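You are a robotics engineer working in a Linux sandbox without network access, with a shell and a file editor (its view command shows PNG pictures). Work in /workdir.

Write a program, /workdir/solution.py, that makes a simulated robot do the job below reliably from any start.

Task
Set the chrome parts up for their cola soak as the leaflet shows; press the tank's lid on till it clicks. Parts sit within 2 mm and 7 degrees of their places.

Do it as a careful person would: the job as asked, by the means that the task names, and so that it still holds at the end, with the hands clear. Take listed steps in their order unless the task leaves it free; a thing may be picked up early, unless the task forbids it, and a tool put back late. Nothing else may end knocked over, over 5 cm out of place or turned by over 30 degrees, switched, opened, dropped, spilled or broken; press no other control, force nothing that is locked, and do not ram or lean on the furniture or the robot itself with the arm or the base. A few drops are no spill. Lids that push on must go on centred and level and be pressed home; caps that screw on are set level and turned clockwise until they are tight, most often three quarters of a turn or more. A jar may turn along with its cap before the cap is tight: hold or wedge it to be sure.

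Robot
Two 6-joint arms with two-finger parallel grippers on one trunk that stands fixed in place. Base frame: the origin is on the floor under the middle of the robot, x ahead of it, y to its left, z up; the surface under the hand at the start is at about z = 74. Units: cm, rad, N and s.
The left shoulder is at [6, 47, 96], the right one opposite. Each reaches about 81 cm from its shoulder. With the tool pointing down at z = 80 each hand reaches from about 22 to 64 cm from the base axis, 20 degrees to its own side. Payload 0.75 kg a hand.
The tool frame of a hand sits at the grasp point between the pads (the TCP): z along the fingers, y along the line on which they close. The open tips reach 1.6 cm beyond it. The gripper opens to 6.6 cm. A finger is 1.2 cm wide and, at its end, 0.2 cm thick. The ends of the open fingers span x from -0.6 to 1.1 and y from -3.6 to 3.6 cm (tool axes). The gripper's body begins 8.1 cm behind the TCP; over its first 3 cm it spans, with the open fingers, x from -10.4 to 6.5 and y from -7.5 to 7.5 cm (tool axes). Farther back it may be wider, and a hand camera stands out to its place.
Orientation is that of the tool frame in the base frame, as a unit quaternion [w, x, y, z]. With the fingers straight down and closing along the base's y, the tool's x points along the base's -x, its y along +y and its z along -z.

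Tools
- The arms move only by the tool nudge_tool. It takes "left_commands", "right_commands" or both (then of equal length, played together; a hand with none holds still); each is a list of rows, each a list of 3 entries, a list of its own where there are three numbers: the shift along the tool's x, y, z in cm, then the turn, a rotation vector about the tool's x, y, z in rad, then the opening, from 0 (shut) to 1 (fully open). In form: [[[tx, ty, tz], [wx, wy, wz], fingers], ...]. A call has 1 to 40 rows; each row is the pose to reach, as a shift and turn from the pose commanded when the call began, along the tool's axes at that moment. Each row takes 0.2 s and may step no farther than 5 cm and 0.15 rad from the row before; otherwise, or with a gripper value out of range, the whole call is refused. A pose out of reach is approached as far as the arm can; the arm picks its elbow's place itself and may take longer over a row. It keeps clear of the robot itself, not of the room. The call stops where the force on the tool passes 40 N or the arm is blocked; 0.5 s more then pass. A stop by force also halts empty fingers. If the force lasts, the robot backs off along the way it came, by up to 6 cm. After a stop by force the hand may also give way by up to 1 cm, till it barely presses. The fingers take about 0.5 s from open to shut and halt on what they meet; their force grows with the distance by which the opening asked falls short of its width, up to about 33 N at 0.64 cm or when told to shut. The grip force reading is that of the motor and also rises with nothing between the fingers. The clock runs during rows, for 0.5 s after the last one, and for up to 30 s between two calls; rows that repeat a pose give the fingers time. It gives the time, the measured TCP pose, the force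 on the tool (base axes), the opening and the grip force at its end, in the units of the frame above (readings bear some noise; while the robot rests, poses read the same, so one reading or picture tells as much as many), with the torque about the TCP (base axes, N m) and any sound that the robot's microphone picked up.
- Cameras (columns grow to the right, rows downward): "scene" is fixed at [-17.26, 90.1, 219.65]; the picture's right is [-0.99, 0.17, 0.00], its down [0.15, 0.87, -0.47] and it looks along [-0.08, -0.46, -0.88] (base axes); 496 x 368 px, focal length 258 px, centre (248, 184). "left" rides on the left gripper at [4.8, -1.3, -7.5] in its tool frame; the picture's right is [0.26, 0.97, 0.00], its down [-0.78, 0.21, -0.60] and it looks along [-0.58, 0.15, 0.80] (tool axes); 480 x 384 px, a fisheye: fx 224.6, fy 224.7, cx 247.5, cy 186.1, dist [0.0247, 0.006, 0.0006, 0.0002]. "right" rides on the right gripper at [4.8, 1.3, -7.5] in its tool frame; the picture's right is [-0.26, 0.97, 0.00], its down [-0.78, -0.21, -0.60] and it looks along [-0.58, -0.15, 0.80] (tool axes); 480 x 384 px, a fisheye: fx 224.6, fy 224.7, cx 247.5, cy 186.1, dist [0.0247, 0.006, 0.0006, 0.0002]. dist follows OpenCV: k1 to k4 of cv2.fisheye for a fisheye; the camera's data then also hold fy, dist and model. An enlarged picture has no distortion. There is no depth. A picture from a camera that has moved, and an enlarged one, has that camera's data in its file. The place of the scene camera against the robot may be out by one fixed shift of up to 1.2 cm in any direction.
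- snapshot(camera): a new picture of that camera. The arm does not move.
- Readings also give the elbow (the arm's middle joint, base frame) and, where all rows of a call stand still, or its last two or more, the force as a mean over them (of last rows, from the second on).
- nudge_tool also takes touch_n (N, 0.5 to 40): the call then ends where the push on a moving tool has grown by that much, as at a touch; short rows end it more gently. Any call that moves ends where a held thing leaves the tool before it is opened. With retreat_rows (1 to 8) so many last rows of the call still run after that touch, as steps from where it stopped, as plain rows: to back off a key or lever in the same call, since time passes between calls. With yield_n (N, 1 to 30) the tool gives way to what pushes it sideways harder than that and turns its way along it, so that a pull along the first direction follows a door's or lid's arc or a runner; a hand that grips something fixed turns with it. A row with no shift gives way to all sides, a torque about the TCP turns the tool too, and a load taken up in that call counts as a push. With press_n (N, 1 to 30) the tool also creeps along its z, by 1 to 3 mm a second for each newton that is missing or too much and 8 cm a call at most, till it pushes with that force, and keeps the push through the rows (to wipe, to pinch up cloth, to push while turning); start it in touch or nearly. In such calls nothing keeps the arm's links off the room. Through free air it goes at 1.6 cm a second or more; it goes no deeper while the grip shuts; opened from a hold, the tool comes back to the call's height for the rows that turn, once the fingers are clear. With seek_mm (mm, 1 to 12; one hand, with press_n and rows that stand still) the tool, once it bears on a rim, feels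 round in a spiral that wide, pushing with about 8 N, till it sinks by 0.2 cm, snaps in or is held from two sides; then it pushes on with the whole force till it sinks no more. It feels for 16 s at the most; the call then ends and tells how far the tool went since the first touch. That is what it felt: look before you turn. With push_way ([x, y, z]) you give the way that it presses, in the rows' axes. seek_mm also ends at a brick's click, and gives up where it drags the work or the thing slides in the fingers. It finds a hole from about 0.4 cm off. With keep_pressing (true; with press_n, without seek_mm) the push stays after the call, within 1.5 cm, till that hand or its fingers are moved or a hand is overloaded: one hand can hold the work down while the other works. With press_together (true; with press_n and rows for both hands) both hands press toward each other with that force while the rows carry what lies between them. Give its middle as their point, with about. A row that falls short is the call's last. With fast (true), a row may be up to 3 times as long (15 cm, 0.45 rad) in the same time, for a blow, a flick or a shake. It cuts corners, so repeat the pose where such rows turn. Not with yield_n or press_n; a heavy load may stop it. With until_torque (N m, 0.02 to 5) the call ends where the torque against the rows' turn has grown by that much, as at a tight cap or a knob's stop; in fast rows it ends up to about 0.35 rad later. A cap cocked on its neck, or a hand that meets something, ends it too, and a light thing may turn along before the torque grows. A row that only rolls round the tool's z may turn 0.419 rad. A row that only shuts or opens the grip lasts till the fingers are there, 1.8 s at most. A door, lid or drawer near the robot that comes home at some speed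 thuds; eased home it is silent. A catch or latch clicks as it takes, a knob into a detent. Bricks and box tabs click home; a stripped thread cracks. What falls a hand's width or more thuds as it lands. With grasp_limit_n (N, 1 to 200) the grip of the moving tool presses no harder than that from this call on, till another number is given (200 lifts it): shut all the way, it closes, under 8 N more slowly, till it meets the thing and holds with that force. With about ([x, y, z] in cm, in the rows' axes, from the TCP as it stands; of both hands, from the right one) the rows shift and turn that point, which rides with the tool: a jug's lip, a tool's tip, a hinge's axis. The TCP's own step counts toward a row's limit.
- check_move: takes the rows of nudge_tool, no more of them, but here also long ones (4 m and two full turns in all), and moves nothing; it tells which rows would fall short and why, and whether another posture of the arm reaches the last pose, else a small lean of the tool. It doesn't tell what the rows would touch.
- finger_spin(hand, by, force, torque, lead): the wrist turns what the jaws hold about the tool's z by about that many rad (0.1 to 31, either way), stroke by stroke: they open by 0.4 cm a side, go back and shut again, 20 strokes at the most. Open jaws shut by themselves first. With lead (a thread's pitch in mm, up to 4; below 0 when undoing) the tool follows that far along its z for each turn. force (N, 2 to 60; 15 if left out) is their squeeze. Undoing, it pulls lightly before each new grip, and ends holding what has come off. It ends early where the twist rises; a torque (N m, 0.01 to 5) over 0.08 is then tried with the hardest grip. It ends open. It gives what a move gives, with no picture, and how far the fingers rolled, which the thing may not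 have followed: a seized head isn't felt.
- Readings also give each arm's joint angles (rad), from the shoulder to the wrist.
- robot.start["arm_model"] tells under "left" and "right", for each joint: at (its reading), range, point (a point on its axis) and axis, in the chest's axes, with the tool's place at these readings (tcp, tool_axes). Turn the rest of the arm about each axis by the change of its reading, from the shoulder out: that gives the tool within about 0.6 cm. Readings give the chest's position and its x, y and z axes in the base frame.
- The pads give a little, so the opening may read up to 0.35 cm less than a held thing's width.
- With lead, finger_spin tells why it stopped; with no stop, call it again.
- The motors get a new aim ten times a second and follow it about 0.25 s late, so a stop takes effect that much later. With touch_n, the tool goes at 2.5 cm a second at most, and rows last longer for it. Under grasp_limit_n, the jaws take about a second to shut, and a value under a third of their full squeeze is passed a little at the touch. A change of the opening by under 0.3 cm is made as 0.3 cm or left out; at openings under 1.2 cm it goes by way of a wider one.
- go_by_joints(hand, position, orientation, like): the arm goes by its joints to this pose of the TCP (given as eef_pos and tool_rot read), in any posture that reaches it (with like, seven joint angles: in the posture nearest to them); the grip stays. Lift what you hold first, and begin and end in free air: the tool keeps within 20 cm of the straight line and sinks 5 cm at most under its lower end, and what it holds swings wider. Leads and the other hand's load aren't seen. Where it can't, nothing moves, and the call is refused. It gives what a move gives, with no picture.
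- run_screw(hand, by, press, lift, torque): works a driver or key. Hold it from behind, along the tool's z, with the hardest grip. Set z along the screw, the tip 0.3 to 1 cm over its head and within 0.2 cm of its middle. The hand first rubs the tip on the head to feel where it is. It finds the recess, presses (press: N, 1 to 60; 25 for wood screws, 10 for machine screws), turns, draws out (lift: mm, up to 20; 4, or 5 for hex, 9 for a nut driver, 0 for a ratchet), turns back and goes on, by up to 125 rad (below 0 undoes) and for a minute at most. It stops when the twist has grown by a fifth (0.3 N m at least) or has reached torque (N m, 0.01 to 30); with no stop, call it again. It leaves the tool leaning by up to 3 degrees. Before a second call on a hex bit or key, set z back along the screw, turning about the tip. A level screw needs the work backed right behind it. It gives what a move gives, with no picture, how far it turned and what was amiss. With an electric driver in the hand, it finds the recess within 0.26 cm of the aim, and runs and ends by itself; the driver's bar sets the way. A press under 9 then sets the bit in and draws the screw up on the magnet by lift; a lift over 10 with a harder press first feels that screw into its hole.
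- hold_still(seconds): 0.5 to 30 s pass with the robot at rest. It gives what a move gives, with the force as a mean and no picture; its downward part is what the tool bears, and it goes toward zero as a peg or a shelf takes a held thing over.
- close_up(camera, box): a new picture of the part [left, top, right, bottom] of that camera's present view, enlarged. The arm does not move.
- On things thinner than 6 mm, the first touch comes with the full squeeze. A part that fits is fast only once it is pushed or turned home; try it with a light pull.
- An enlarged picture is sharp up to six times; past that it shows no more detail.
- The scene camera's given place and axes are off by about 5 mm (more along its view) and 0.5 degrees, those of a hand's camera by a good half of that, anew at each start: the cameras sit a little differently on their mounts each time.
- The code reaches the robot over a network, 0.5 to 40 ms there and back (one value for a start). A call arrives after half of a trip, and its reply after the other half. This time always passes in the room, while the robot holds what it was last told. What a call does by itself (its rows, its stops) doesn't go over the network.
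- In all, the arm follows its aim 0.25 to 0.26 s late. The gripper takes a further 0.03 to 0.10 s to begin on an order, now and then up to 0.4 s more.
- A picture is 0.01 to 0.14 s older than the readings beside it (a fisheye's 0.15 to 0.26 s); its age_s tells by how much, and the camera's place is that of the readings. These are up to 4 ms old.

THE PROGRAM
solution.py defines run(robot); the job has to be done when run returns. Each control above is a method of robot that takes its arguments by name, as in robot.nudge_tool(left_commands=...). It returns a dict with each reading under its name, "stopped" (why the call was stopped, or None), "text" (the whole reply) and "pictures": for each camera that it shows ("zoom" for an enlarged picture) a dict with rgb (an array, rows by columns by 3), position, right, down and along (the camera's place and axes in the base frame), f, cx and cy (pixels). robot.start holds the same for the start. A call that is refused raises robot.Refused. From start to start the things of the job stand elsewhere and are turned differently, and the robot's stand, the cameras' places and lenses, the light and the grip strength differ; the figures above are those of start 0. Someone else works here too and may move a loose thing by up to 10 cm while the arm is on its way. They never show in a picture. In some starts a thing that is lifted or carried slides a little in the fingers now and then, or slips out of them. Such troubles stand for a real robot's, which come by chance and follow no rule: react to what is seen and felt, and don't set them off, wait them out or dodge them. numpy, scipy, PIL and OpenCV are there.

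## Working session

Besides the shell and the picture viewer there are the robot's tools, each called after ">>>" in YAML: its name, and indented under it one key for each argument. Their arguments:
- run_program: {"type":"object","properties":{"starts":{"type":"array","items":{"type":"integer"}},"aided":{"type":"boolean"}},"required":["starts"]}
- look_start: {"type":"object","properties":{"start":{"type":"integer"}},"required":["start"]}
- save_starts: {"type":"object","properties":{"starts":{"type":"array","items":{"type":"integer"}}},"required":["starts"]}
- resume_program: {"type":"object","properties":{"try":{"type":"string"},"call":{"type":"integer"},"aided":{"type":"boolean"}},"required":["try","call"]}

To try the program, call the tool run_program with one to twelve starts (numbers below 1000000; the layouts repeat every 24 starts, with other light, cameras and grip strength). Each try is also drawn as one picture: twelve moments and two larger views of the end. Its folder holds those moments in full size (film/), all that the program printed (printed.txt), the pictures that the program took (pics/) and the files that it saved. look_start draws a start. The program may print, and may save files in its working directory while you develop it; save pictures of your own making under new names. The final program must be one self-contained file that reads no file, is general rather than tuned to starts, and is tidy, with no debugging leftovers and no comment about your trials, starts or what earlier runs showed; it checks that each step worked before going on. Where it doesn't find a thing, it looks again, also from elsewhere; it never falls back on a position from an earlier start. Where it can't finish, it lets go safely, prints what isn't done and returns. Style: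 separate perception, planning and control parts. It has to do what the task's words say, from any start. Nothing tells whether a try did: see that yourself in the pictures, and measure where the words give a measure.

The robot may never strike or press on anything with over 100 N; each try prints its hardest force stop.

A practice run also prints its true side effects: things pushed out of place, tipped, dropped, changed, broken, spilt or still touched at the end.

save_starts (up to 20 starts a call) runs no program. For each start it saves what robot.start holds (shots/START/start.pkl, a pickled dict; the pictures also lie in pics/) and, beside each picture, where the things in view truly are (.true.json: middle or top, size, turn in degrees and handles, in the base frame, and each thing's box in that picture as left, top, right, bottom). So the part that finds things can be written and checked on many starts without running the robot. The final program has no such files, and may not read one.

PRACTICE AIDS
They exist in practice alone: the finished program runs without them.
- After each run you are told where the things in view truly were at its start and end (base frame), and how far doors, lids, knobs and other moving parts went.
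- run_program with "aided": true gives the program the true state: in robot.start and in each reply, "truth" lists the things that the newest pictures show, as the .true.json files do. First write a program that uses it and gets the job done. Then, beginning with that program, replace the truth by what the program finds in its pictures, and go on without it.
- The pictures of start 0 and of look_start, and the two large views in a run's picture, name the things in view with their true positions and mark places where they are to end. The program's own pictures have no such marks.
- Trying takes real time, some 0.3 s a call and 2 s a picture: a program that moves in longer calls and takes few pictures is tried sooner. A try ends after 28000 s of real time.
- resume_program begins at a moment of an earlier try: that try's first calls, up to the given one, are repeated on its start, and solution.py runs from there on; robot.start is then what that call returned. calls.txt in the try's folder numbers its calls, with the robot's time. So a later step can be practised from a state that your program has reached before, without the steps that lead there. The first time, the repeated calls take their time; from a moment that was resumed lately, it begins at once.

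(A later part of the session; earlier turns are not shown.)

```bash
cd /workdir && cat src/40_find.py src/47_fallen.py
```

```text
# ======================================================================================
# Perception: finding things
# ======================================================================================

def colour_masks(rgb):
    """For each colour of the job, which pixels have it."""
    r, g, b = np.moveaxis(np.asarray(rgb, np.float32) + 4, -1, 0)
    green = (g > 1.22 * r) & (g > 1.03 * b)
    return dict(green=green, yellow=(r > 1.9 * b) & (g > 1.5 * b) & (r > 0.9 * g), red=(r > 1.7 * g) & (r > 1.7 * b),
                blue=(b > 1.15 * r) & (b > 1.1 * g), wood=(r > 1.05 * b) & (r > 0.97 * g) & (r < 1.7 * g),
                grey=~green & (np.maximum(r, g) < 1.45 * b) & (b < 1.45 * r), glass=g > 0.97 * r)


def sight_mask(view):
    """1 where a picture shows the room, 0 where it shows the hand or lies outside the lens's circle."""
    height, width = view.rgb.shape[:2]
    uv = np.dstack(np.meshgrid(np.arange(1.5, width, 4), np.arange(1.5, height, 4)))
    seen = in_sight(view, apply(view.T, 30 * view.rays(uv.reshape(-1, 2)))).reshape(uv.shape[:2])
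    return cv2.resize(cv2.erode(seen.astype(np.float32), np.ones((3, 3))), (width, height))


def edge_directions(view, mask, faint):
    """A picture's edges as the cosine and sine of twice their bearing in the world.

    Edges within the board's green count for little, unless faint edges are looked for."""
    features = edge_features(view)
    gx, gy = (cv2.Sobel(features, cv2.CV_32F, *order, scale=0.25) for order in ((1, 0), (0, 1)))
    a, b = (gx * gx - gy * gy).sum(2), 2 * (gx * gy).sum(2)
    rise = np.sqrt(np.hypot(a, b))
    row, col = np.nonzero(rise > 0.03)
    uv, angle = np.stack([col, row], 1), 0.5 * np.arctan2(b, a)[row, col]
    normal = np.stack([np.cos(angle), np.sin(angle)], 1)
    around = [ndimage.map_coordinates(rise, (uv + side * normal).T[::-1], order=1) for side in (1, -1)]
    peak = rise[row, col] >= np.maximum(*around)
    uv, normal, row, col = uv[peak], normal[peak], row[peak], col[peak]
    strength = view.heed[row, col] / (1 + ((0.07 if faint else 0.16) / rise[row, col]) ** 2)
    if not faint:
        green = colour_masks(cv2.blur(view.rgb, (2, 2)))['green'].astype(np.uint8)
        strength *= 1 - 0.75 * cv2.erode(green, np.ones((5, 5), np.uint8))[row, col]
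    plane = np.cross(view.rays(uv), view.rays(uv + normal[:, ::-1] * [1, -1])) @ view.T[:3, :3].T
    bearing = 2 * np.arctan2(plane[:, 0], -plane[:, 1])
    field = np.zeros(rise.shape + (2,), np.float32)
    field[row, col] = np.stack([np.cos(bearing), np.sin(bearing)], 1) * (strength * (mask[row, col] > 0.9))[:, None]
    blur = np.clip(0.17 * view.f[0] / (view.T[2, 3] - BOARD_Z), 1.5, 6)
    field = (cv2.GaussianBlur(field, (0, 0), blur) - cv2.GaussianBlur(field, (0, 0), 3.5 * blur)) * 3.2 * blur
    return field / np.maximum(1, np.linalg.norm(field, axis=2, keepdims=True))


class Overhead:
    """Several views merged as seen from above, at any height over the ground."""

    CELL = 0.25

    def __init__(self, views, board):
        self.views, self.masks = views, [sight_mask(view) for view in views]
        x, y = np.meshgrid(np.arange(20, board.near + 34, self.CELL),
                           np.arange(board.right - 6, board.left + 10, self.CELL), indexing='ij')
        self.spots = np.dstack([x, y, board.ground(x, y, 3)])
        self.edges = {faint: [edge_directions(view, mask, faint) for view, mask in zip(views, self.masks)]
                      for faint in (False, True)}
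        self.colours = [colour_masks(cv2.blur(view.rgb, (2, 2))) for view in views]
        self.layers = {}

    def merge(self, images, height):
        points = (self.spots + height * UP).astype(np.float32)
        total = 0
        for view, mask, image in zip(self.views, self.masks, images):
            rays = points - view.T[:3, 3].astype(np.float32)
            uv = view.pixels(rays @ view.T[:3, :3].astype(np.float32)).astype(np.float32)
            values = cv2.remap(np.dstack([np.atleast_3d(image) * mask[..., None], mask]), uv, None, cv2.INTER_LINEAR)
            total += values * np.clip(-unit(rays)[..., 2:] * 2.5 - 1.3, 0, 1)
        return total[..., :-1] / (total[..., -1:] + 0.25)

    def layer(self, level, faint):
        if (level, faint) not in self.layers:
            self.layers[level, faint] = self.merge(self.edges[faint], level * 0.5)
        return self.layers[level, faint]

    def coloured(self, colour, height):
        """The spots near which the colour shows at that height."""
        share = self.merge([masks[colour] for masks in self.colours], height)[..., 0]
        return ndimage.maximum_filter(ndimage.uniform_filter(share, 3), 11) > 0.3

    def matches(self, kind, rest, free, count, lift=0.0):
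        """The best poses of a thing that rests in a given way, so high over the ground, among the free spots."""
        shape, rest = kind.coarse, raised(resting(kind.body, rest), lift)
        index = shape.visible(apply(inv(rest), [0.01, 0.02, 40]))
        points, tangents = apply(rest, shape.points[index]), shape.tangents[index] @ rest[:3, :3].T
        allowed = free & self.coloured(kind.colour, 0.8 * points[:, 2].max())
        if not allowed.any():
            return []
        weights = shape.lengths[index] * np.hypot(tangents[:, 0], tangents[:, 1])
        levels = np.round(points[:, 2] / 0.5).astype(int)
        radius = np.hypot(points[:, 0], points[:, 1]).max()
        half = int(radius / self.CELL) + 2
        window = tuple(slice(max(0, cells.min() - half), cells.max() + half) for cells in np.nonzero(allowed))
        period = kind.period if abs(rest[2, 2]) > 0.99 else 2 * np.pi
        yaws = np.linspace(0, period, int(period * radius / 0.4) + 1, endpoint=False)
        scores = np.zeros((len(yaws),) + allowed[window].shape, np.float32)
        for score, yaw in zip(scores, yaws):
            cells = np.round(points @ rot_z(yaw).T / self.CELL).astype(int) + half
            bearing = 2 * (np.arctan2(tangents[:, 1], tangents[:, 0]) + yaw)
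            for level in set(levels):
                layer = self.layer(level, kind.colour == 'glass')[window]
                for channel, part in enumerate((np.cos(bearing), np.sin(bearing))):
                    kernel = np.zeros((2 * half + 1,) * 2, np.float32)
                    np.add.at(kernel, (cells[:, 0], cells[:, 1]), part * weights * (levels == level) / weights.sum())
                    score += cv2.filter2D(layer[..., channel], -1, kernel, borderType=cv2.BORDER_CONSTANT)
        best = scores.max(0) * allowed[window]
        peaks = np.argwhere((best == ndimage.maximum_filter(best, 9)) & (best > 0.08))
        peaks = sorted(map(tuple, peaks), key=lambda cell: -best[cell])[:count]
        return [pose(self.spots[window][i, j], rot_z(yaws[scores[:, i, j].argmax()])) @ rest for i, j in peaks]


class Board:
    """The green board's near and side edges, found in the views, and the height of the ground."""

    def __init__(self, views, origin):
        self.origin = origin
        x, y = np.meshgrid(origin[0] + np.arange(21, 69, GRID_PITCH), origin[1] + np.arange(-59, 60, GRID_PITCH),
                           indexing='ij')
        points = np.dstack([x, y, np.full(x.shape, BOARD_Z)]).reshape(-1, 3)
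        votes = np.zeros(len(points))
        for view in views:
            seen = in_sight(view, points) & (unit(view.T[:3, 3] - points)[:, 2] > 0.5)
            green = colour_masks(sample(cv2.blur(view.rgb, (5, 5)), view.project(points[seen])[:, None])[:, 0])['green']
            votes[seen] += np.where(green, 1, -0.6)
        votes = np.sign(votes).reshape(x.shape)
        near = np.cumsum(votes[::-1, abs(y[0]) < 25].sum(1))[::-1].argmax()
        right = np.convolve(votes[near:].sum(0), np.ones(int(BOARD_WIDTH / GRID_PITCH)), 'valid').argmax()
        self.near, self.right = x[near, 0] - GRID_PITCH / 2, y[0, right] - GRID_PITCH / 2
        self.left = self.right + BOARD_WIDTH

    def mute(self, view):
        """Keeps the board's own edges in a picture from being taken for those of a thing."""
        corners = np.array([(70, self.left), (self.near, self.left), (self.near, self.right), (70, self.right)])
        border = np.vstack([np.linspace(a, b, 80) for a, b in zip(corners, corners[1:])])
        for z in (BOARD_Z, TABLE_Z):
            points = np.c_[border, np.full(len(border), z)]
            shown = apply(inv(view.T), points)[:, 2] > 2
            widths = 2 + 0.08 * view.f[0] / np.linalg.norm(points - view.T[:3, 3], axis=1)
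            uv = np.round(view.project(points)).astype(int).tolist()
            for k in np.nonzero(shown[1:] & shown[:-1])[0]:
                cv2.line(view.heed, uv[k], uv[k + 1], 0, int(widths[k]))

    def beyond(self, x, y):
        """How far a spot lies outside the board; below zero on it."""
        return np.maximum(self.near - x, np.maximum(y - self.left, self.right - y))

    def ground(self, x, y, ramp=1e-3):
        return BOARD_Z + (TABLE_Z - BOARD_Z) * np.clip(self.beyond(x, y) / ramp, 0, 1)

    def astride(self, shape, T):
        """Whether a shape lies across the board's edge, or nearly."""
        x, y, _ = apply(T, shape.corners).T
        return np.ptp(np.sign(self.beyond(x, y) + [[-0.8], [0.8]])) > 0

    def surfaced(self, shape, T):
        """T, raised if the shape lies in the ground there."""
        x, y, z = apply(T, shape.corners).T
        return raised(T, max(0, (np.where(self.beyond(x, y) < -0.5, BOARD_Z, TABLE_Z) - z).max() - 0.1))

    def rested(self, shape, T):
        """T lowered and tilted till the shape rests on the ground, over the board's edge as the case may be."""
        points = apply(T, np.vstack([shape.corners, shape.points]))
        arms = points[:, :2] - apply(T, shape.middle)[:2]
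        lifts = self.ground(points[:, 0], points[:, 1]) - points[:, 2]
        low = points[:, 2] < points[:, 2].min() + 0.7
        arms, lifts = arms[low], lifts[low]
        if np.ptp(self.ground(points[low, 0], points[low, 1])) > 0.3:
            plane = linprog([1, 0, 0], -np.c_[np.ones(len(arms)), arms], -lifts,
                            bounds=[(None, None), (-0.35, 0.35), (-0.35, 0.35)]).x
            foot = np.r_[apply(T, shape.middle)[:2], points[:, 2].min()]
            return pose(foot + [0, 0, plane[0]], rot_exp([plane[2], -plane[1], 0])) @ shifted(T, -foot)
        return shifted(T, [0, 0, lifts.max()])


# ======================================================================================
# Perception: a thing that has fallen onto others and lies any way round
# ======================================================================================

def colour_evidence(view, board, things, kind):
    """For each pixel: 1 where it has the kind's colour, below 0 where not, and 0 where something else may give it."""
    height, width = view.rgb.shape[:2]
    shows = colour_masks(view.rgb)[kind.colour]
    if kind.colour == 'grey':
        r, g, b = np.moveaxis(np.log(cv2.blur(view.rgb, (2, 2)) + 14.0), 2, 0)
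        shows = np.clip((0.25 - np.hypot(np.maximum(abs(r - b + 0.06) - 0.11, 0), 2 * g - r - b)) / 0.15, 0, 1)
    telling = (sight_mask(view) > 0.9).astype(np.uint8)
    for thing in things:
        corners = thing.kind.body.corners
        points = apply(thing.T, corners[corners[:, 2] > 0.6 * corners[:, 2].max()] if thing.seat else corners)
        alike = thing.kind.colour == kind.colour or (thing.kind.colour, kind.colour) == ('wood', 'grey')
        if alike and in_sight(view, points).any():
            cv2.fillConvexPoly(telling, cv2.convexHull(np.round(view.project(points)).astype(np.int32)), 0)
    x, y, _ = np.moveaxis(view.on_plane(np.dstack(np.meshgrid(np.arange(width), np.arange(height))), BOARD_Z), 2, 0)
    on_board = (board.beyond(x, y) < -0.4) & (x < board.near + 32)
    telling &= on_board | (shows < 0.3) | (kind.colour in ('yellow', 'red'))
    return ((1.5 * shows - 0.5) * telling * np.pad(np.ones((height - 2, width - 2)), 1)).astype(np.float32)


def colour_spot(views, board, things, kind):
    """The spot on the board at which the views show most of a kind's colour that no known thing explains."""
    x, y = np.meshgrid(np.arange(board.near, board.near + 28, 0.4), np.arange(board.right, board.left, 0.4))
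    points, shown, seen = np.c_[x.ravel(), y.ravel(), np.full(x.size, BOARD_Z + 2)], 0, 1
    for view in views:
        weights = in_sight(view, points) * (unit(view.T[:3, 3] - points)[:, 2] > 0.6)
        evidence = sample(colour_evidence(view, board, things, kind), view.project(points)[:, None])[:, 0]
        shown, seen = shown + weights * np.maximum(evidence, 0), seen + weights
    spot = ndimage.gaussian_filter((shown / seen).reshape(x.shape), kind.body.radius / 0.8).argmax()
    return np.r_[points[spot, :2], BOARD_Z]


def without_edges_of(things, view):
    """A copy of a view in which the edges of known things count for little."""
    view = copy.copy(view)
    view.heed = view.heed.copy()
    for thing in things:
        shape, others = thing.kind.shape, blockers_among([other for other in things if other is not thing])
        index = shape.visible(apply(inv(thing.T), view.T[:3, 3]))
        index = index[in_sight(view, apply(thing.T, shape.points[index]), others)]
        half = shape.tangents[index] * shape.lengths[index, None] / 2
        ends = np.round(view.project(apply(thing.T, shape.points[index, None] + np.stack([-half, half], 1))))
        width = 2 + 0.1 * view.f[0] / np.linalg.norm(view.T[:3, 3] - thing.middle)
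        cv2.polylines(view.heed, list(ends.astype(np.int32)), False, 0.2, int(width))
    return view


def edge_field(view):
    """A picture's edges as the cosine and sine of twice their direction."""
    gx, gy = (cv2.Sobel(edge_features(view), cv2.CV_32F, *order, scale=0.25) for order in ((1, 0), (0, 1)))
    field = np.dstack([(gy * gy - gx * gx).sum(2), -2 * (gx * gy).sum(2)])
    return field * (view.heed * sight_mask(view) / (np.linalg.norm(field, axis=2) + 0.1 ** 2))[..., None]


class Relief:
    """How far spots round a centre are from the ground and the things on it; below zero inside them."""

    CELL = 0.2

    def __init__(self, board, things, centre):
        self.corner = np.r_[centre[:2] - 18, TABLE_Z - 2]
        x, y = self.corner[:2, None, None] + self.CELL * np.indices((180, 180))
        heights = board.ground(x, y)
        solids = [apply(thing.T, corners) for thing in things for corners in thing.kind.body.solids
                  if corners[:, 2].max() != SLOT_TOP]  # the slots are hollow
        for points in solids:
            cells = np.round(16 * (points - self.corner)[:, 1::-1] / self.CELL).astype(np.int32)
            covered = cv2.fillConvexPoly(np.zeros(x.shape, np.uint8), cv2.convexHull(cells), 1, shift=4)
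            tops = [-(a * x + b * y + d) / c for a, b, c, d in ConvexHull(points).equations if c > 0.1]
            heights = np.maximum(heights, covered * np.min(tops, 0))
        free = self.corner[2] + self.CELL * np.arange(90) > heights[..., None]
        self.distances = self.CELL * (ndimage.distance_transform_edt(free) - ndimage.distance_transform_edt(~free))

    def distance(self, points):
        cells = np.clip((points - self.corner) / self.CELL + 0.5, 0, np.subtract(self.distances.shape, 1)).astype(int)
        return self.distances[cells[..., 0], cells[..., 1], cells[..., 2]]


class Clues:
    """Tells how well poses of a thing agree with several views, and with resting on the other things."""

    def __init__(self, views, board, things, kind, centre):
        self.views, self.kind, self.centre, self.rng = views, kind, centre, np.random.default_rng(0)
        self.relief = Relief(board, things, centre)
        self.images = [np.dstack([colour_evidence(view, board, things, kind), edge_field(view)]) for view in views]
        shape = LID_FRAME if kind is lid_kind else kind.body
        faces = self.rng.choice(len(shape.face_points), 120, False, shape.face_areas[:, 0] / shape.face_areas.sum())
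        self.faces = shape.face_points[faces], shape.face_normals[faces]
        shape = kind.shape
        edges = self.rng.choice(len(shape.points), 120, False, shape.lengths / shape.lengths.sum())
        self.edges = shape.points[edges], shape.tangents[edges], shape.first[edges], shape.second[edges]
        self.sharp = shape.sharp[edges]

    def blur(self, size):
        blurs = [0.4 * size * view.f[0] / (view.T[2, 3] - self.centre[2]) for view in self.views]
        self.maps = [cv2.GaussianBlur(image, (0, 0), blur) * np.float32([1, 1 + blur / 2, 1 + blur / 2])
                     for image, blur in zip(self.images, blurs)]

    def colour_match(self, poses):
        """Chrome shows its colour only where it mirrors the ceiling."""
        points, normals = (part @ poses[:, :3, :3].transpose(0, 2, 1) for part in self.faces)
        points, match, area = points + poses[:, None, :3, 3], 0, 0
        for view, image in zip(self.views, self.maps):
            toward = unit(view.T[:3, 3] - points)
            facing = np.maximum((normals * toward).sum(2), 0)
            if self.kind.colour == 'grey':
                facing *= np.clip(0.6 + 2 * (2 * facing * normals[..., 2] - toward[..., 2]), 0.1, 1)
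            match, area = match + (facing * sample(image, view.project(points))[..., 0]).mean(1), area + facing.mean(1)
        return 2 * match / np.sqrt(area * len(self.views))

    def edge_match(self, poses):
        points, tangents, first, second = (part @ poses[:, :3, :3].transpose(0, 2, 1) for part in self.edges)
        points, match, length = points + poses[:, None, :3, 3], 0, 0
        for view, image in zip(self.views, self.maps):
            front, back = (((view.T[:3, 3] - points) * normals).sum(2) > 0 for normals in (first, second))
            shown, uv = (front != back) | (front & self.sharp), view.project(points)
            u, v = np.moveaxis(unit(view.project(points + 0.01 * tangents) - uv), 2, 0)
            _, a, b = np.moveaxis(sample(image, uv), 2, 0)
            match = match + (shown * np.minimum(a * (u * u - v * v) + 2 * b * u * v, 0.7)).mean(1)
            length = length + shown.mean(1)
        return match / length

    def unrest(self, poses):
        """How far poses are from touching what is under them, above it or in it."""
        points = np.vstack([self.faces[0], self.edges[0]]) @ poses[:, :3, :3].transpose(0, 2, 1) + poses[:, None, :3, 3]
        overturned = (poses[:, 2, 2] < 0) & (self.kind not in (bumper_kind, funnel_kind))
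        return np.maximum(abs(self.relief.distance(points).min(1) - 0.3) - 0.6, 0) + 5 * overturned

    def score(self, poses, size):
        return size * self.colour_match(poses) + self.edge_match(poses) - 0.1 * self.unrest(poses) / size

    def placed(self, turns, middles):
        poses = np.tile(np.eye(4), (len(turns), 1, 1))
        poses[:, :3, :3], poses[:, :3, 3] = turns, middles - turns @ self.kind.body.middle
        return poses

    def climbed(self, poses, size, count):
        """The best of some poses after a random climb with steps of about that size."""
        self.blur(size)
        body, scores = self.kind.body, np.concatenate([self.score(part, size) for part in np.array_split(poses, 8)])
        best = np.argsort(-scores)[:count]
        poses, scores = poses[best], scores[best]
        levers = np.sort(np.ptp(body.corners, axis=0)[[[1, 2], [0, 2], [0, 1]]])[:, 1] / 2
        for _ in range(16):
            steps = self.rng.normal(size=(len(poses), 6)) * size * self.rng.uniform(0.1, 0.8, (len(poses), 1))
            tried = self.placed(poses[:, :3, :3] @ Rotation.from_rotvec(steps[:, 3:] / levers).as_matrix(),
                                poses[:, :3] @ np.r_[body.middle, 1] + steps[:, :3])
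            gains = self.score(tried, size) - scores
            poses[gains > 0] = tried[gains > 0]
            scores += np.maximum(gains, 0)
        return poses[np.argsort(-scores)]

    def best_poses(self):
        """A random search from coarse to fine; midway the best poses are also tried rolled over and turned round."""
        middle = self.kind.body.middle
        poses = self.placed(Rotation.random(8000, self.rng).as_matrix(),
                            self.centre + self.rng.uniform(-1, 1, (8000, 3)) * [9, 9, 5])
        poses = self.climbed(self.climbed(poses, 1.5, 400), 0.8, 250)
        variants = [pose(middle + self.rng.normal(size=3) * 0.5, rot_x(roll * DEG) @ rot_z(yaw)) @ pose(-middle)
                    for roll in range(0, 360, 6) for yaw in (0, np.pi)]
        for _ in range(2):
            poses = np.vstack([poses] + [T @ variants for T in poses[distinct(self.kind, poses, 20, 1.0)]])
            poses = self.climbed(self.climbed(poses, 0.5, 250), 0.3, 120)
        return self.climbed(poses, 0.15, 100)


def distinct(kind, poses, count, apart):
    """The indices of the first poses at which a thing looks different from all those before."""
    corners = kind.body.middle + np.vstack([np.eye(3), -np.eye(3)]) * np.ptp(kind.body.corners, axis=0) / 2
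    kept, looks = [], np.zeros((0, 6, 3))
    for k, T in enumerate(poses):
        if len(kept) < count and (np.linalg.norm(looks - apply(T, corners), axis=2).max(1) > apart).all():
            kept.append(k)
            looks = np.vstack([looks, [apply(T @ turn, corners) for turn in kind.turns]])
    return kept


def fallen_fit(views, board, things, kind, centre):
    """The best fit of a thing that lies somewhere round a centre, on the other things."""
    views, body, fits = [without_edges_of(things, view) for view in views], kind.body, []
    clues = Clues(views, board, things, kind, centre)
    poses = clues.best_poses()
    for T in poses[distinct(kind, poses, 12, 0.6)]:
        turns = np.clip(20 / np.ptp(body.corners, axis=0)[[1, 0, 0]], 2, 10)
        fit = fit_shape(kind.shape, T, views, spread_of(T[:3, :3], 0.2, turns, T[:3, :3] @ body.middle),
                        blockers_among(things), 2)
        colour, unrest = clues.colour_match(fit.T[None])[0], clues.unrest(fit.T[None])[0]
        fit.quality *= np.clip(colour / 0.2, 0, 1) * np.exp(-(unrest / 0.3) ** 2)
        fits.append(fit)
    return max(fits, key=lambda fit: fit.quality)


def blockers_among(things):
    return [(LID_FRAME if thing.kind is lid_kind else thing.kind.body, thing.T, 0.1)
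            for thing in things if thing.kind is not tank_kind]
```

```bash
cd /workdir && cat src/60_room.py src/65_plan.py
```

```text
# ======================================================================================
# Planning: room to move
# ======================================================================================

CLUTTER_TOP = 83.0  # nothing on or beside the board is higher, save for the leaflet and the can behind it


class Room:
    """The board and the things on and about it."""

    def __init__(self):
        self.board = None
        self.things = []
        self.heap = Thing(None, np.eye(4))  # carries what has fallen onto other things

    def one(self, kind):
        return next((thing for thing in self.things if thing.kind is kind), None)

    def load(self, carrier):
        return [thing for thing in self.things if thing.rides(carrier)]

    def forget(self, thing):
        self.things = [other for other in self.things if other is not thing and not other.rides(thing)]

    def outside(self, points):
        """How far points keep from the leaflet, the robot's stand and what stands beside the board."""
        x, y, z = points.T
        beside = np.minimum(x - 20, np.minimum(self.board.left + 9 - y, y - self.board.right + 1))
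        return np.minimum(self.board.near + 32.5 - x, np.maximum(beside, z - CLUTTER_TOP)).min()

    def above_ground(self, points):
        return (points[:, 2] - self.board.ground(points[:, 0], points[:, 1])).min()

    def gaps(self, parts, ignore=()):
        """The gap between some shapes and each of the things."""
        return np.array([min(gap_between(shape, T, thing.kind.body, thing.T) for shape, T in parts)
                         for thing in self.things if thing not in ignore] + [9.0])

    def crowding(self, tool, gap, ignore):
        """What it costs to have a hand at a pose: 0 with room to spare, inf where it touches something."""
        parts = hand_parts(tool, gap)
        fingers, wrist = (np.vstack([apply(T, shape.corners) for shape, T in some]) for some in (parts[:2], parts[2:]))
        if (self.above_ground(fingers) < 0.08 or self.above_ground(wrist) < 0.8
                or self.outside(np.r_[fingers, wrist]) < 0):
            return np.inf
        gaps = np.minimum(self.gaps(parts[:2], ignore), self.gaps(parts[2:], ignore) - 0.4)
        return np.inf if gaps.min() < 0.03 else 3 * (np.maximum(0.5 - gaps, 0) ** 2 / 0.25).sum()

    def route(self, arm, goal):
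        """Tool poses from over the arm's present pose to over the goal, only as high as the way calls for."""
        start, end = arm.q, arm.cal.joints(goal)
        count = int(max(np.linalg.norm(goal[:3, 3] - arm.T[:3, 3]), 20 * abs(end - start).max()) / 2.2) + 2
        load = self.load(arm)
        vias, heights = [], []
        for s in (1 - np.cos(np.linspace(0, np.pi, count + 1))) / 2:
            via = arm.cal.tool(start + (end - start) * s)
            via[2, 3] = arm.T[2, 3] + (goal[2, 3] - arm.T[2, 3]) * s
            for _ in range(40):
                parts = hand_parts(via, arm.gap) + [(thing.kind.body, via @ inv(arm.T) @ thing.T) for thing in load]
                points = np.vstack([apply(T, shape.corners) for shape, T in parts])
                lack = 1.5 - min(self.above_ground(points), self.gaps(parts, load).min())
                lack = lack if load else max(lack, CLUTTER_TOP - points[:, 2].min())
                if lack < 0.01:
                    break
                via = raised(via, max(lack, 0.4))
            vias.append(via)
            heights.append(via[2, 3])
        heights = ndimage.maximum_filter1d(heights, 5)
        heights = np.minimum(np.maximum.accumulate(heights), np.maximum.accumulate(heights[::-1])[::-1])
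        return [raised(via, height - via[2, 3]) for via, height in zip(vias, heights)]


# ======================================================================================
# Planning: grips and moves
# ======================================================================================

HOVER = 5.0
DETOUR = 1.8  # what it costs to set a thing down on the way, for the other arm to take it on
RELEASE = 0.45  # how much wider than a thing the fingers open to let it go


class Access:
    """What it costs one arm to hold a thing at any of some poses, grip by grip. Room is checked on demand."""

    def __init__(self, room, arm, thing, poses, picking, grips=None, extra=0.0):
        self.room, self.arm, self.thing, self.picking = room, arm, thing, picking
        self.grips = grips or thing.kind.grips
        self.poses = np.array(poses)
        self.tools = self.poses @ np.array([grip.T for grip in self.grips])[:, None]
        sight = unit(PINCH - arm.cal.mount[:3, 3])
        self.costs = (np.maximum(*(strain(arm.cal.joints(raised(self.tools, height))) for height in (0, HOVER + 2)))
                      + 2 * (1 + self.tools[..., 2, 2]) + 1 + self.tools[..., 2, :3] @ sight + extra)
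        self.checked = np.zeros(self.costs.shape, bool)

    def refine(self, g):
        """Adds the crowding to a grip's cheapest pose; tells whether that was still to be done."""
        p = self.costs[g].argmin()
        if self.checked[g, p]:
            return False
        self.checked[g, p] = True
        grip, tool = self.grips[g], self.tools[g, p]
        gap = grip.gap if self.picking else min(grip.gap, grip.width + RELEASE)
        crowding = self.room.crowding(tool, gap, [self.thing])
        if np.isfinite(crowding):
            crowding = max(crowding, self.room.crowding(raised(tool, 2.0), gap, [self.thing]))
        for closing in np.arange(grip.width, gap, 0.6) if self.picking else ():
            if np.isfinite(crowding) and self.room.gaps(hand_parts(tool, closing)[:2], [self.thing]).min() < 0:
                crowding = np.inf
        self.costs[g, p] += crowding
        return True

    def options(self, count):
        """A plan for each of the cheapest grips."""
        plans = []
        while len(plans) < count and (plan := cheapest(self)):
            plans.append(plan)
            self.costs[self.grips.index(plan.grip)] = np.inf
        return plans


class Plan:
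    """One arm's grip on a thing, with the thing's pose at each end of the move.

    offer is the plan by which the other arm holds the thing out to this one, if it does."""

    def __init__(self, cost, arm, thing, grip, poses, offer=None):
        self.cost, self.arm, self.thing, self.grip, self.poses, self.offer = cost, arm, thing, grip, poses, offer


def cheapest(*accesses):
    """The plan with the one grip that suits all these accesses of an arm best, or None."""
    first = accesses[0]
    while True:
        totals = sum(access.costs.min(1) for access in accesses) + [grip.cost for grip in first.grips]
        g = totals.argmin()
        if totals[g] == np.inf:
            return None
        if not any(access.refine(g) for access in accesses):
            poses = [access.poses[access.costs[g].argmin()] for access in accesses]
            return Plan(totals[g], first.arm, first.thing, first.grips[g], poses)


def best_of(plans):
    return min((plan for plan in plans if plan), key=lambda plan: plan.cost, default=None)


def direct_plan(room, arms, thing, goals, extra=0.0, grips=None):
    """One arm picks the thing up and sets it down at one of the goals."""
    return best_of(cheapest(Access(room, arm, thing, thing.T @ thing.kind.turns, True, grips),
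                            Access(room, arm, thing, goals, False, grips, extra)) for arm in arms)


def hands_apart(holding, taking):
    """Whether one hand can come to its grip on a thing while the other one holds it."""
    first = hand_parts(holding.T, holding.width + RELEASE)
    return all(gap_between(*a, *b) > (1.5 if WRIST in (a[0], b[0]) else 0.5) for back in (0, 3, 7)
               for a in first for b in hand_parts(taking.T @ pose(-back * UP), taking.gap))


def handover_plan(room, arms, thing, goals, extra=0.0):
    """One arm holds the thing out to the other, which takes it by another grip; so it is turned upright."""
    kind, plans = thing.kind, []
    grips = [grip for grip in kind.grips if grip.gap > grip.width + 1]
    air = np.array([pose((room.board.near + x, y, 93), R) @ pose(-kind.body.middle) for x in (-2, 3) for y in (-5, 0, 5)
                    for R in Rotation.random(1200, random_state=0).as_matrix()])
    for giver, taker in (arms, arms[::-1]):
        picks = Access(room, giver, thing, thing.T @ kind.turns, True).options(20)
        ends = [(plan, turn) for plan in Access(room, taker, thing, goals, False, grips, extra).options(20)
                for turn in kind.turns[::1 if kind.period else 6]]
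        if not picks or not ends:
            continue
        takes = [Grip(turn @ plan.grip.T, plan.grip.width) for plan, turn in ends]
        holding = Access(room, giver, thing, air, False, [plan.grip for plan in picks]).costs
        taking = Access(room, taker, thing, air, False, takes).costs
        totals = np.array([(costs + taking).min(1) + plan.cost for costs, plan in zip(holding, picks)])
        totals += [plan.cost for plan, _ in ends]
        for i, j in zip(*np.unravel_index(np.argsort(totals, None), totals.shape)):
            if totals[i, j] < np.inf and hands_apart(picks[i].grip, takes[j]):
                meeting = air[(holding[i] + taking[j]).argmin()]
                picks[i].poses.append(meeting)
                plans.append(Plan(totals[i, j], taker, thing, takes[j],
                                  [meeting, ends[j][0].poses[0] @ inv(ends[j][1])], picks[i]))
                break
    return best_of(plans)


def seating_plan(room, arms, things, seat):
    """The next move of one of the things toward the seat, and whether it gets there or is a detour; or None."""
    kind, goals, station = seat.kind, seat.poses(room.one(seat.host_kind).T), room.one(tank_kind).T
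    ideal = best_of(cheapest(Access(room, arm, things[0], goals, False, kind.seating)) for arm in arms)
    for planner in (direct_plan, handover_plan) if ideal else ():
        if planner is direct_plan:
            plan = best_of(direct_plan(room, arms, thing, goals, grips=kind.seating) for thing in things)
        else:
            plan = best_of(handover_plan(room, arms, thing, goals) for thing in things if kind not in SLOTTED)
        if plan and (plan.cost < ideal.cost + DETOUR + 0.8 or plan.thing.detours):
            return plan, True
        detour = best_of(planner(room, arms, thing, *parking_places(room, arms, thing, station, kind.parked))
                         for thing in things if thing.detours < 3)
        if plan or detour:
            arrives = plan and not (detour and detour.cost + DETOUR < plan.cost)
            return (plan, True) if arrives else (detour, False)
    return None, False


def seating_costs(room, arm, thing, stations):
    """By seating grip and station: about what it costs an arm to seat a thing when the tank stands there."""
    goals = np.array([seat.poses(seat.host_in_tank)[::1 if thing.kind.period else 2]
                      for seat in SEATS if seat.kind is thing.kind])
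    access = Access(room, arm, thing, (stations[:, None, None] @ goals).reshape(-1, 4, 4), False, thing.kind.seating)
    steep = access.tools[..., 2, 2] < -np.cos((23 if thing.kind.colour == 'grey' else 50) * DEG)
    return np.where(steep, access.costs, np.inf).reshape(-1, len(stations), *goals.shape[:2]).min(3).mean(2)


def station_costs(room, arms, stations):
    """For each station, about what it costs to draw the tank there and to bring the loose parts to it."""
    tank, total = room.one(tank_kind), 0
    for thing in room.things:
        if thing.kind.grips and thing.loose:
            poses = thing.T @ thing.kind.turns
            picks = [Access(room, arm, thing, poses, True, thing.kind.seating).costs.min(1)[:, None] for arm in arms]
            places = [Access(room, arm, tank, stations, False).costs if thing is tank
                      else seating_costs(room, arm, thing, stations) for arm in arms]
            direct = np.add(picks, places).min((0, 1))
            if thing is tank:
                total += (direct + 1) * (abs(stations - tank.T).max((1, 2)) > 0)
            else:
                detour = DETOUR * (1 if thing.kind.body.radius < 7 else 5)
                total += np.minimum(direct, np.min(places, (0, 1)) + detour).clip(0, 15)
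    return total


def plan_station(room, arms, stuck=()):
    """A place for the tank well within the arms' reach, and the things that are in its way there.

    The stuck things cannot be moved aside."""
    tank, footprint = room.one(tank_kind), Shape([block(8.2, 6.2, 0.8, -0.6, TANK_TOP)], spacing=1)
    stations = np.array([tank.T] + [pose((room.board.near + x, y, BOARD_Z), rot_z((yaw - 90) * DEG))
                                    for x in np.arange(6.5, 12, 1.6) for y in range(-14, 15, 2)
                                    for yaw in (-12, 0, 12)])
    stations = stations[1:] if room.board.beyond(*tank.T[:2, 3]) > -5 else stations
    others = [thing for thing in room.things if thing is not tank and not thing.rides(tank)]
    margins = [(min(0.8, gap_between(footprint, tank.T, thing.kind.body, thing.T)),
                2.8 if thing.kind in SLOTTED else 1.5) for thing in others]
    best = (np.inf, None, [])
    for cost, station in sorted(zip(station_costs(room, arms, stations), stations), key=lambda option: option[0]):
        if cost >= best[0]:
            break
        way = [moved(tank.T, difference(station, tank.T) * s) for s in (0.25, 0.5, 0.75)]
        blocking = [thing for thing, (in_passing, at_station) in zip(others, margins)
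                    if any(gap_between(footprint, T, thing.kind.body, thing.T) < in_passing for T in way)
                    or gap_between(footprint, station, thing.kind.body, thing.T) < at_station]
        cost += sum(np.inf if thing in stuck or not thing.kind.grips else 0.8 if thing.kind.colour == 'grey' else 2
                    for thing in blocking)
        best = min(best, (cost, station, blocking), key=lambda option: option[0])
    if best[1] is None:
        raise Trouble('there is no room for the tank within reach')
    return best[1:]


def drag_plan(room, arms, station):
    """How to draw the tank to a station: by a spot that leads. Gripped far to one side, it twists in the fingers."""
    tank = room.one(tank_kind)
    way = unit((station - tank.T)[:3, 3]) @ tank.T[:3, :3]
    levers = np.array([np.cross(apply(grip.T, PINCH), way)[2:] for grip in tank.kind.grips])
    return best_of(cheapest(Access(room, arm, tank, [tank.T], True, extra=(levers / 6) ** 4),
                            Access(room, arm, tank, [station], False)) for arm in arms)


def free_places(room, thing, rest, reserved=()):
    """Poses at which a thing can rest on level ground with room all round, and what speaks against each."""
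    board, body, cell = room.board, thing.kind.body, 0.25
    corner = np.array([20, board.right - 1])
    free = np.zeros((int((board.near + 13) / cell), int((board.left - board.right + 2) / cell)), np.uint8)
    free[1:-1, 1:-1] = 1
    for shape, T in [(other.kind.body, other.T) for other in room.things if other is not thing] + list(reserved):
        cells = np.round((apply(T, shape.corners)[:, :2] - corner) / cell).astype(np.int32)
        cv2.fillConvexPoly(free, cv2.convexHull(cells[:, ::-1].copy()), 0)
    yaws = [0] if rest[2, 2] > 0.9 and not thing.kind.period else np.arange(0, 6.28, 30 * DEG)
    places = np.array([pose((x, y, board.ground(x, y)), rot_z(yaw)) @ resting(body, rest)
                       for x in np.arange(27, 60, 2.0) for y in np.arange(board.right + 5, board.left - 4, 2.5)
                       for yaw in yaws])
    points = np.vstack([body.points[::4], body.face_points[::8]])
    x, y = np.moveaxis(points @ places[:, :2, :3].transpose(0, 2, 1) + places[:, None, :2, 3], 2, 0)
    space = ndimage.map_coordinates(ndimage.distance_transform_edt(free) * cell,
                                    [(x - corner[0]) / cell, (y - corner[1]) / cell], order=0).min(1)
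    beyond = board.beyond(x, y)
    good = (space > 1.2) & ((beyond.min(1) > 0.8) | (beyond.max(1) < -0.4)) & (x.min(1) > 22.5)
    if not good.any():
        raise Trouble(f'there is no free place for the {thing.kind.name}')
    costs = np.linalg.norm(places[:, :3, 3] - thing.middle, axis=1) / 40 + np.maximum(4 - space, 0) / 2
    return places[good], (costs + 0.4 * (beyond.max(1) > 0))[good]


def parking_places(room, arms, thing, station, rest):
    """Poses for a thing out of the tank's way, and their costs, which include that of going on to its seat."""
    tank = room.one(tank_kind)
    reserved = [(TANK_WALLS, moved(tank.T, difference(station, tank.T) * s)) for s in (0.5, 1)]
    places, costs = free_places(room, thing, rest, reserved)
    turns = thing.kind.turns[::1 if thing.kind.period else 3]
    places, costs = (places[:, None] @ turns).reshape(-1, 4, 4), np.repeat(costs, len(turns))
    onward = np.min([(Access(room, arm, thing, places, True, thing.kind.seating).costs
                      + seating_costs(room, arm, thing, station[None])).min(0) for arm in arms], 0)
    return places, costs + np.minimum(onward, 12)


def lookouts(arm, eye):
    """Tool poses that put the camera at the eye, looking about straight down, with their costs; the best first."""
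    tools = np.array([pose(eye, UPSIDE_DOWN @ rot_z(roll) @ rot_x(-pitch)) @ inv(arm.cal.mount)
                      for roll in np.arange(0, 360, 15) * DEG for pitch in np.array([10, 20, 30]) * DEG])
    corners = np.vstack([apply(T, shape.corners) for shape, T in hand_parts(np.eye(4), FULL_OPENING)])
    points = corners @ tools[:, :3, :3].transpose(0, 2, 1) + tools[:, None, :3, 3]
    joints = arm.cal.joints(tools)
    costs = strain(joints) + 0.15 * abs(joints - arm.q).sum(1) + 0.8 * np.arccos(-(tools @ arm.cal.mount)[:, 2, 2])
    costs[(points[..., 2].min(1) < CLUTTER_TOP + 1) | (points[..., 0].max(1) > 69)] = np.inf
    return [(costs[k], tools[k]) for k in np.argsort(costs) if costs[k] < np.inf]


def viewpoint(arms, thing, earlier=(), lift=0.0):
    """The cost, the arm and the tool pose of the look that shows most of a thing, well apart from earlier views."""
    points, options = apply(thing.T, thing.kind.shape.points[::3]), []
    top = max(points[:, 2].max(), BOARD_Z + TANK_TOP) + lift
    shifts = (-7, 0, 7) if earlier else [0]
    for arm, back, height, along in itertools.product(arms, (0, 4, 8, 12), (13.8, 16.8), shifts):
        view, toward = View(arm.lens, None), unit((arm.kin.shoulder - thing.middle) * [1, 1, 0])
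        eye = np.r_[thing.middle[:2], top + height] + back * toward + along * rot_z(yaw_of(thing.T)) @ X
        sameness = sum(max(0, 12 - np.linalg.norm(eye - other.T[:3, 3])) for other in earlier)
        for cost, tool in lookouts(arm, eye)[:12]:
            view.T = tool @ arm.cal.mount
            view.blockers = [(shape, T, 0.3) for shape, T in hand_parts(tool, FULL_OPENING)[:2]]
            cost += np.linalg.norm((eye - thing.middle)[:2]) / 12 + height / 20 - 8 * in_sight(view, points).mean()
            options.append((cost + sameness, arm, tool))
    if not options:
        raise Trouble(f'no camera can get over the {thing.kind.name}')
    return min(options, key=lambda option: option[0])
```

```bash
cd /workdir && sed -n '/^class Shape/,/^def [a-z_]*(.*):$/p' src/20_shapes.py | head -150; grep -n "^def \|^class " src/20_shapes.py; sed -n '/^def gap_between/,/^$/p' src/20_shapes.py
```

```text
class Shape:
    """Convex solids and lines drawn on them, as points along all edges that a picture may show.

    Each line is a closed loop of points with the normal of the face that it lies on, or None."""

    def __init__(self, solids, lines=(), spacing=0.3, contrast=0.15):
        self.solids, self.contrast = solids, contrast
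        self.planes, edges, faces, rng = [], [], [np.zeros((0, 7))], np.random.default_rng(0)
        for corners in solids:
            hull = ConvexHull(corners)
            normals = hull.equations[:, :3]
            self.planes.append(np.unique(hull.equations.round(5), axis=0))
            a, b, c = corners[hull.simplices.T]
            areas = np.linalg.norm(np.cross(b - a, c - a), axis=1)
            facets = rng.choice(len(areas), 150, p=areas / areas.sum())
            mixes = rng.dirichlet((2, 2, 2), (150, 1))
            faces.append(np.c_[(mixes @ corners[hull.simplices[facets]])[:, 0], normals[facets], [hull.area] * 150])
            for a, neighbours in enumerate(hull.neighbors):
                for k, b in enumerate(neighbours):
                    if a < b and normals[a] @ normals[b] < 0.9999:
                        ends = corners[np.delete(hull.simplices[a], k)]
                        edges.append((*ends, normals[a], normals[b], normals[a] @ normals[b] < 0.8))
        for loop, normal in lines:
            sides = (UP, -UP) if normal is None else (normal, normal)
            edges += [(a, b, *sides, True) for a, b in zip(loop, np.roll(loop, -1, 0))][:1 if len(loop) == 2 else None]
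        rows = []
        for a, b, first, second, sharp in edges:
            length = np.linalg.norm(b - a)
            count = max(1, round(length / spacing))
            rows += [np.r_[a + (b - a) * (k + 0.5) / count, unit(b - a), first, second, sharp, length / count]
                     for k in range(count) if length > 1e-3]
        rows = np.array(rows)
        self.points, self.tangents, self.first, self.second = np.split(rows[:, :12], 4, 1)
        self.sharp, self.lengths = rows[:, 12] > 0, rows[:, 13]
        self.face_points, self.face_normals, self.face_areas = np.split(np.vstack(faces), [3, 6], 1)
        self.corners = np.vstack(list(solids) + [loop for loop, _ in lines])
        self.probes = np.vstack([self.points] + [corners.mean(0) for corners in solids])
        self.middle = (self.corners.max(0) + self.corners.min(0)) / 2
        self.radius = np.linalg.norm(self.corners - self.middle, axis=1).max()

    def hides(self, points, eye, margin=-0.03):
        """Which points lie behind the solids as seen from the eye, all in the shape's frame."""
        hidden = np.zeros(len(points), bool)
        for planes in self.planes:
            start = points @ planes[:, :3].T + planes[:, 3] - margin
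            slope = (eye - points) @ planes[:, :3].T
            t = -start / np.where(abs(slope) < 1e-9, 1e-9, slope)
            hidden |= np.where(slope < -1e-9, t, 0).max(1) < np.where(slope < -1e-9, 1, t).min(1).clip(None, 1)
        return hidden

    def distance(self, points):
        """A lower bound of each point's distance from the solids; below zero inside them."""
        return np.min([(points @ planes[:, :3].T + planes[:, 3]).max(1) for planes in self.planes], 0)

    def visible(self, eye):
        """Indices of the points on creases and silhouettes that the eye sees."""
        first, second = (((eye - self.points) * normal).sum(1) > 0 for normal in (self.first, self.second))
        index = np.nonzero((first != second) | (first & self.sharp))[0]
        return index[~self.hides(self.points[index], eye)]


PLATE_TOP, SLOT_TOP, PEG_TOP = 0.4, 1.03, 1.8
SLOT_DEPTH, SPOUT = SLOT_TOP - PLATE_TOP, 1.8
TANK_FLOOR, TANK_TOP, LID_SEAT, NECK_TOP = 0.5, 6.2, 5.4, 2.8
PEGS = [(-4.7, 0), (4.7, 0)]
GRILLE_SLOT, BUMPER_SLOT = (0, 3.6), (0, -3.6)

RACK = Shape([block(7.5, 5.5, 0.75, 0, PLATE_TOP),
              mirrored([(1.2, 0.5, PLATE_TOP), (1.2, 0.5, 4.1), (1.05, 0.5, 4.45), (0.7, 0.5, 4.6)], 0, 1),
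              block(4.14, 0.95, 0, PLATE_TOP, SLOT_TOP, GRILLE_SLOT),
              block(5.94, 1.04, 0, PLATE_TOP, SLOT_TOP, BUMPER_SLOT)]
             + [turned((0.3, PLATE_TOP), (0.3, 1.6), (0.19, PEG_TOP), at=peg) for peg in PEGS],
             [(outline(3.88, 0.68, 0, SLOT_TOP, GRILLE_SLOT), UP), (outline(5.68, 0.78, 0, SLOT_TOP, BUMPER_SLOT), UP)]
             + [(outline(0.2, 0.7, 0, PLATE_TOP, (x, y)), UP) for x in (-6.6, -2.4, 2.4, 6.6) for y in (-1.7, 1.7)])
RIM = Shape([turned((1.8, 0), (1.8, 1.8))], [(circle(radius, 1.8), UP) for radius in (1.615, 0.33)])
GRILLE_BLOCK = Shape([block(3.77, 0.58, 0, 0, 2.94)])
GRILLE = Shape([np.vstack([block(3.69, 0.475, 0, 0, 3), block(3.81, 0.475, 0, 0.12, 2.88),
                           block(3.69, 0.595, 0, 0.12, 2.88)])])
BUMPER = Shape([mirrored([(5.57, 0.69, 0), (5.57, 0.69, 1.34), (5.57, 0.41, 1.93)], 0, 1)]
               + [np.vstack([outline(0.4 - inset, 0.69 - inset, 0.26 - inset, z, (x, 0))
                             for inset, z in ((0, 1.2), (0, 2.37), (0.08, 2.6), (0.22, 2.7))]) for x in (-2.69, 2.69)])
HELD_BUMPER = Shape(BUMPER.solids, [(mirrored([(5.57, 0.69 * side, 1.34)], 0), unit(np.array([0, side, 0.2])))
                                    for side in (1, -1)])  # seen from the hand, the crease along its side shows too
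LID = Shape([block(8.55, 6.55, 0.45, 0, 1.12), turned((1.5, 1.12), (1.5, 2.78))],
            [(outline(7.42, 5.42, 0, 1.12), UP), (circle(0.78, 2.78), UP)], spacing=0.4)
LID_FRAME = Shape([block(8.55, 0.56, 0, 0, 1.12, (0, y)) for y in (-5.99, 5.99)] + [turned((1.5, 1.12), (1.5, 2.78))]
                  + [block(0.56, 6.55, 0, 0, 1.12, (x, 0)) for x in (-7.99, 7.99)])
FUNNEL = Shape([turned((0.97, 2.1), (2.7, 4.0), (2.7, 5.1)), turned((0.97, 1.7), (0.97, 2.1)),
                turned((0.49, 0), (0.65, 1.7))], [(circle(2.54, 5.1), UP)])
STAND = Shape([turned((2.4, 0), (2.4, 2.0))], [(circle(0.75, 2.0), UP)])
TANK = Shape([], [(outline(8.18, 6.18, 0.8, 6.18), None), (outline(7.86, 5.86, 0.55, 6.18), None)],
             spacing=0.4, contrast=0.06)
TANK_WALLS = Shape([block(8.2, 0.16, 0, 0, TANK_TOP, (0, y)) for y in (-6.03, 6.03)]
                   + [block(0.16, 6.2, 0, 0, TANK_TOP, (x, 0)) for x in (-8.03, 8.03)])

# The hand, in the tool frame. A finger's frame is shifted outward by half of the opening.
FINGERTIP = np.array([(-0.2, 0, 1.6), (0.8, 0, 1.6), (-0.2, 0.03, 1.6), (0.8, 0.03, 1.6),
                      (-1.87, 0.48, -3), (2.14, 0.48, -3), (-1.87, 1.61, -3), (1.88, 1.61, -3)])
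OPEN_TIPS = Shape([(FINGERTIP + [0, 3.35, 0]) * [1, side, 1] for side in (1, -1)], contrast=0.3)
FINGER = Shape([np.vstack([FINGERTIP, [(x, 1.9, -3) for x in (-1.87, 1.88)], [(0.3, 0.15, 1.6)]]),
                np.vstack([block(2.0, 0.7, 0, -3, -3, (0.1, 1.2)), block(2.9, 1.0, 0, -8, -4.8, (0.05, 1.7))])],
               spacing=0.5)
WRIST = Shape([block(2.3, 7.5, 0, -10, -7.5), block(4.2, 2.4, 0, -13.5, -9, (-6.4, 0)),
               block(2.2, 2.7, 0, -10, -7.1, (4.5, 0)), block(3.6, 3.6, 0, -23, -10)], spacing=1.5)


def hand_parts(tool, gap):
14:def outline(half_x, half_y, radius, z, at=(0, 0)):
25:def circle(radius, z, at=(0, 0)):
29:def block(half_x, half_y, radius, low, high, at=(0, 0)):
33:def turned(*profile, at=(0, 0)):
37:def mirrored(points, *axes):
44:class Shape:
150:def hand_parts(tool, gap):
155:def resting(shape, rotation):
160:def gap_between(first, A, second, B):
def gap_between(first, A, second, B):
    """About how far two shapes at the poses A and B are apart; below zero where they overlap."""
    apart = np.linalg.norm(apply(A, first.middle) - apply(B, second.middle)) - first.radius - second.radius
    if apart > 3:
        return apart
    return min(second.distance(apply(inv(B) @ A, first.probes)).min(),
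               first.distance(apply(inv(A) @ B, second.probes)).min())
```

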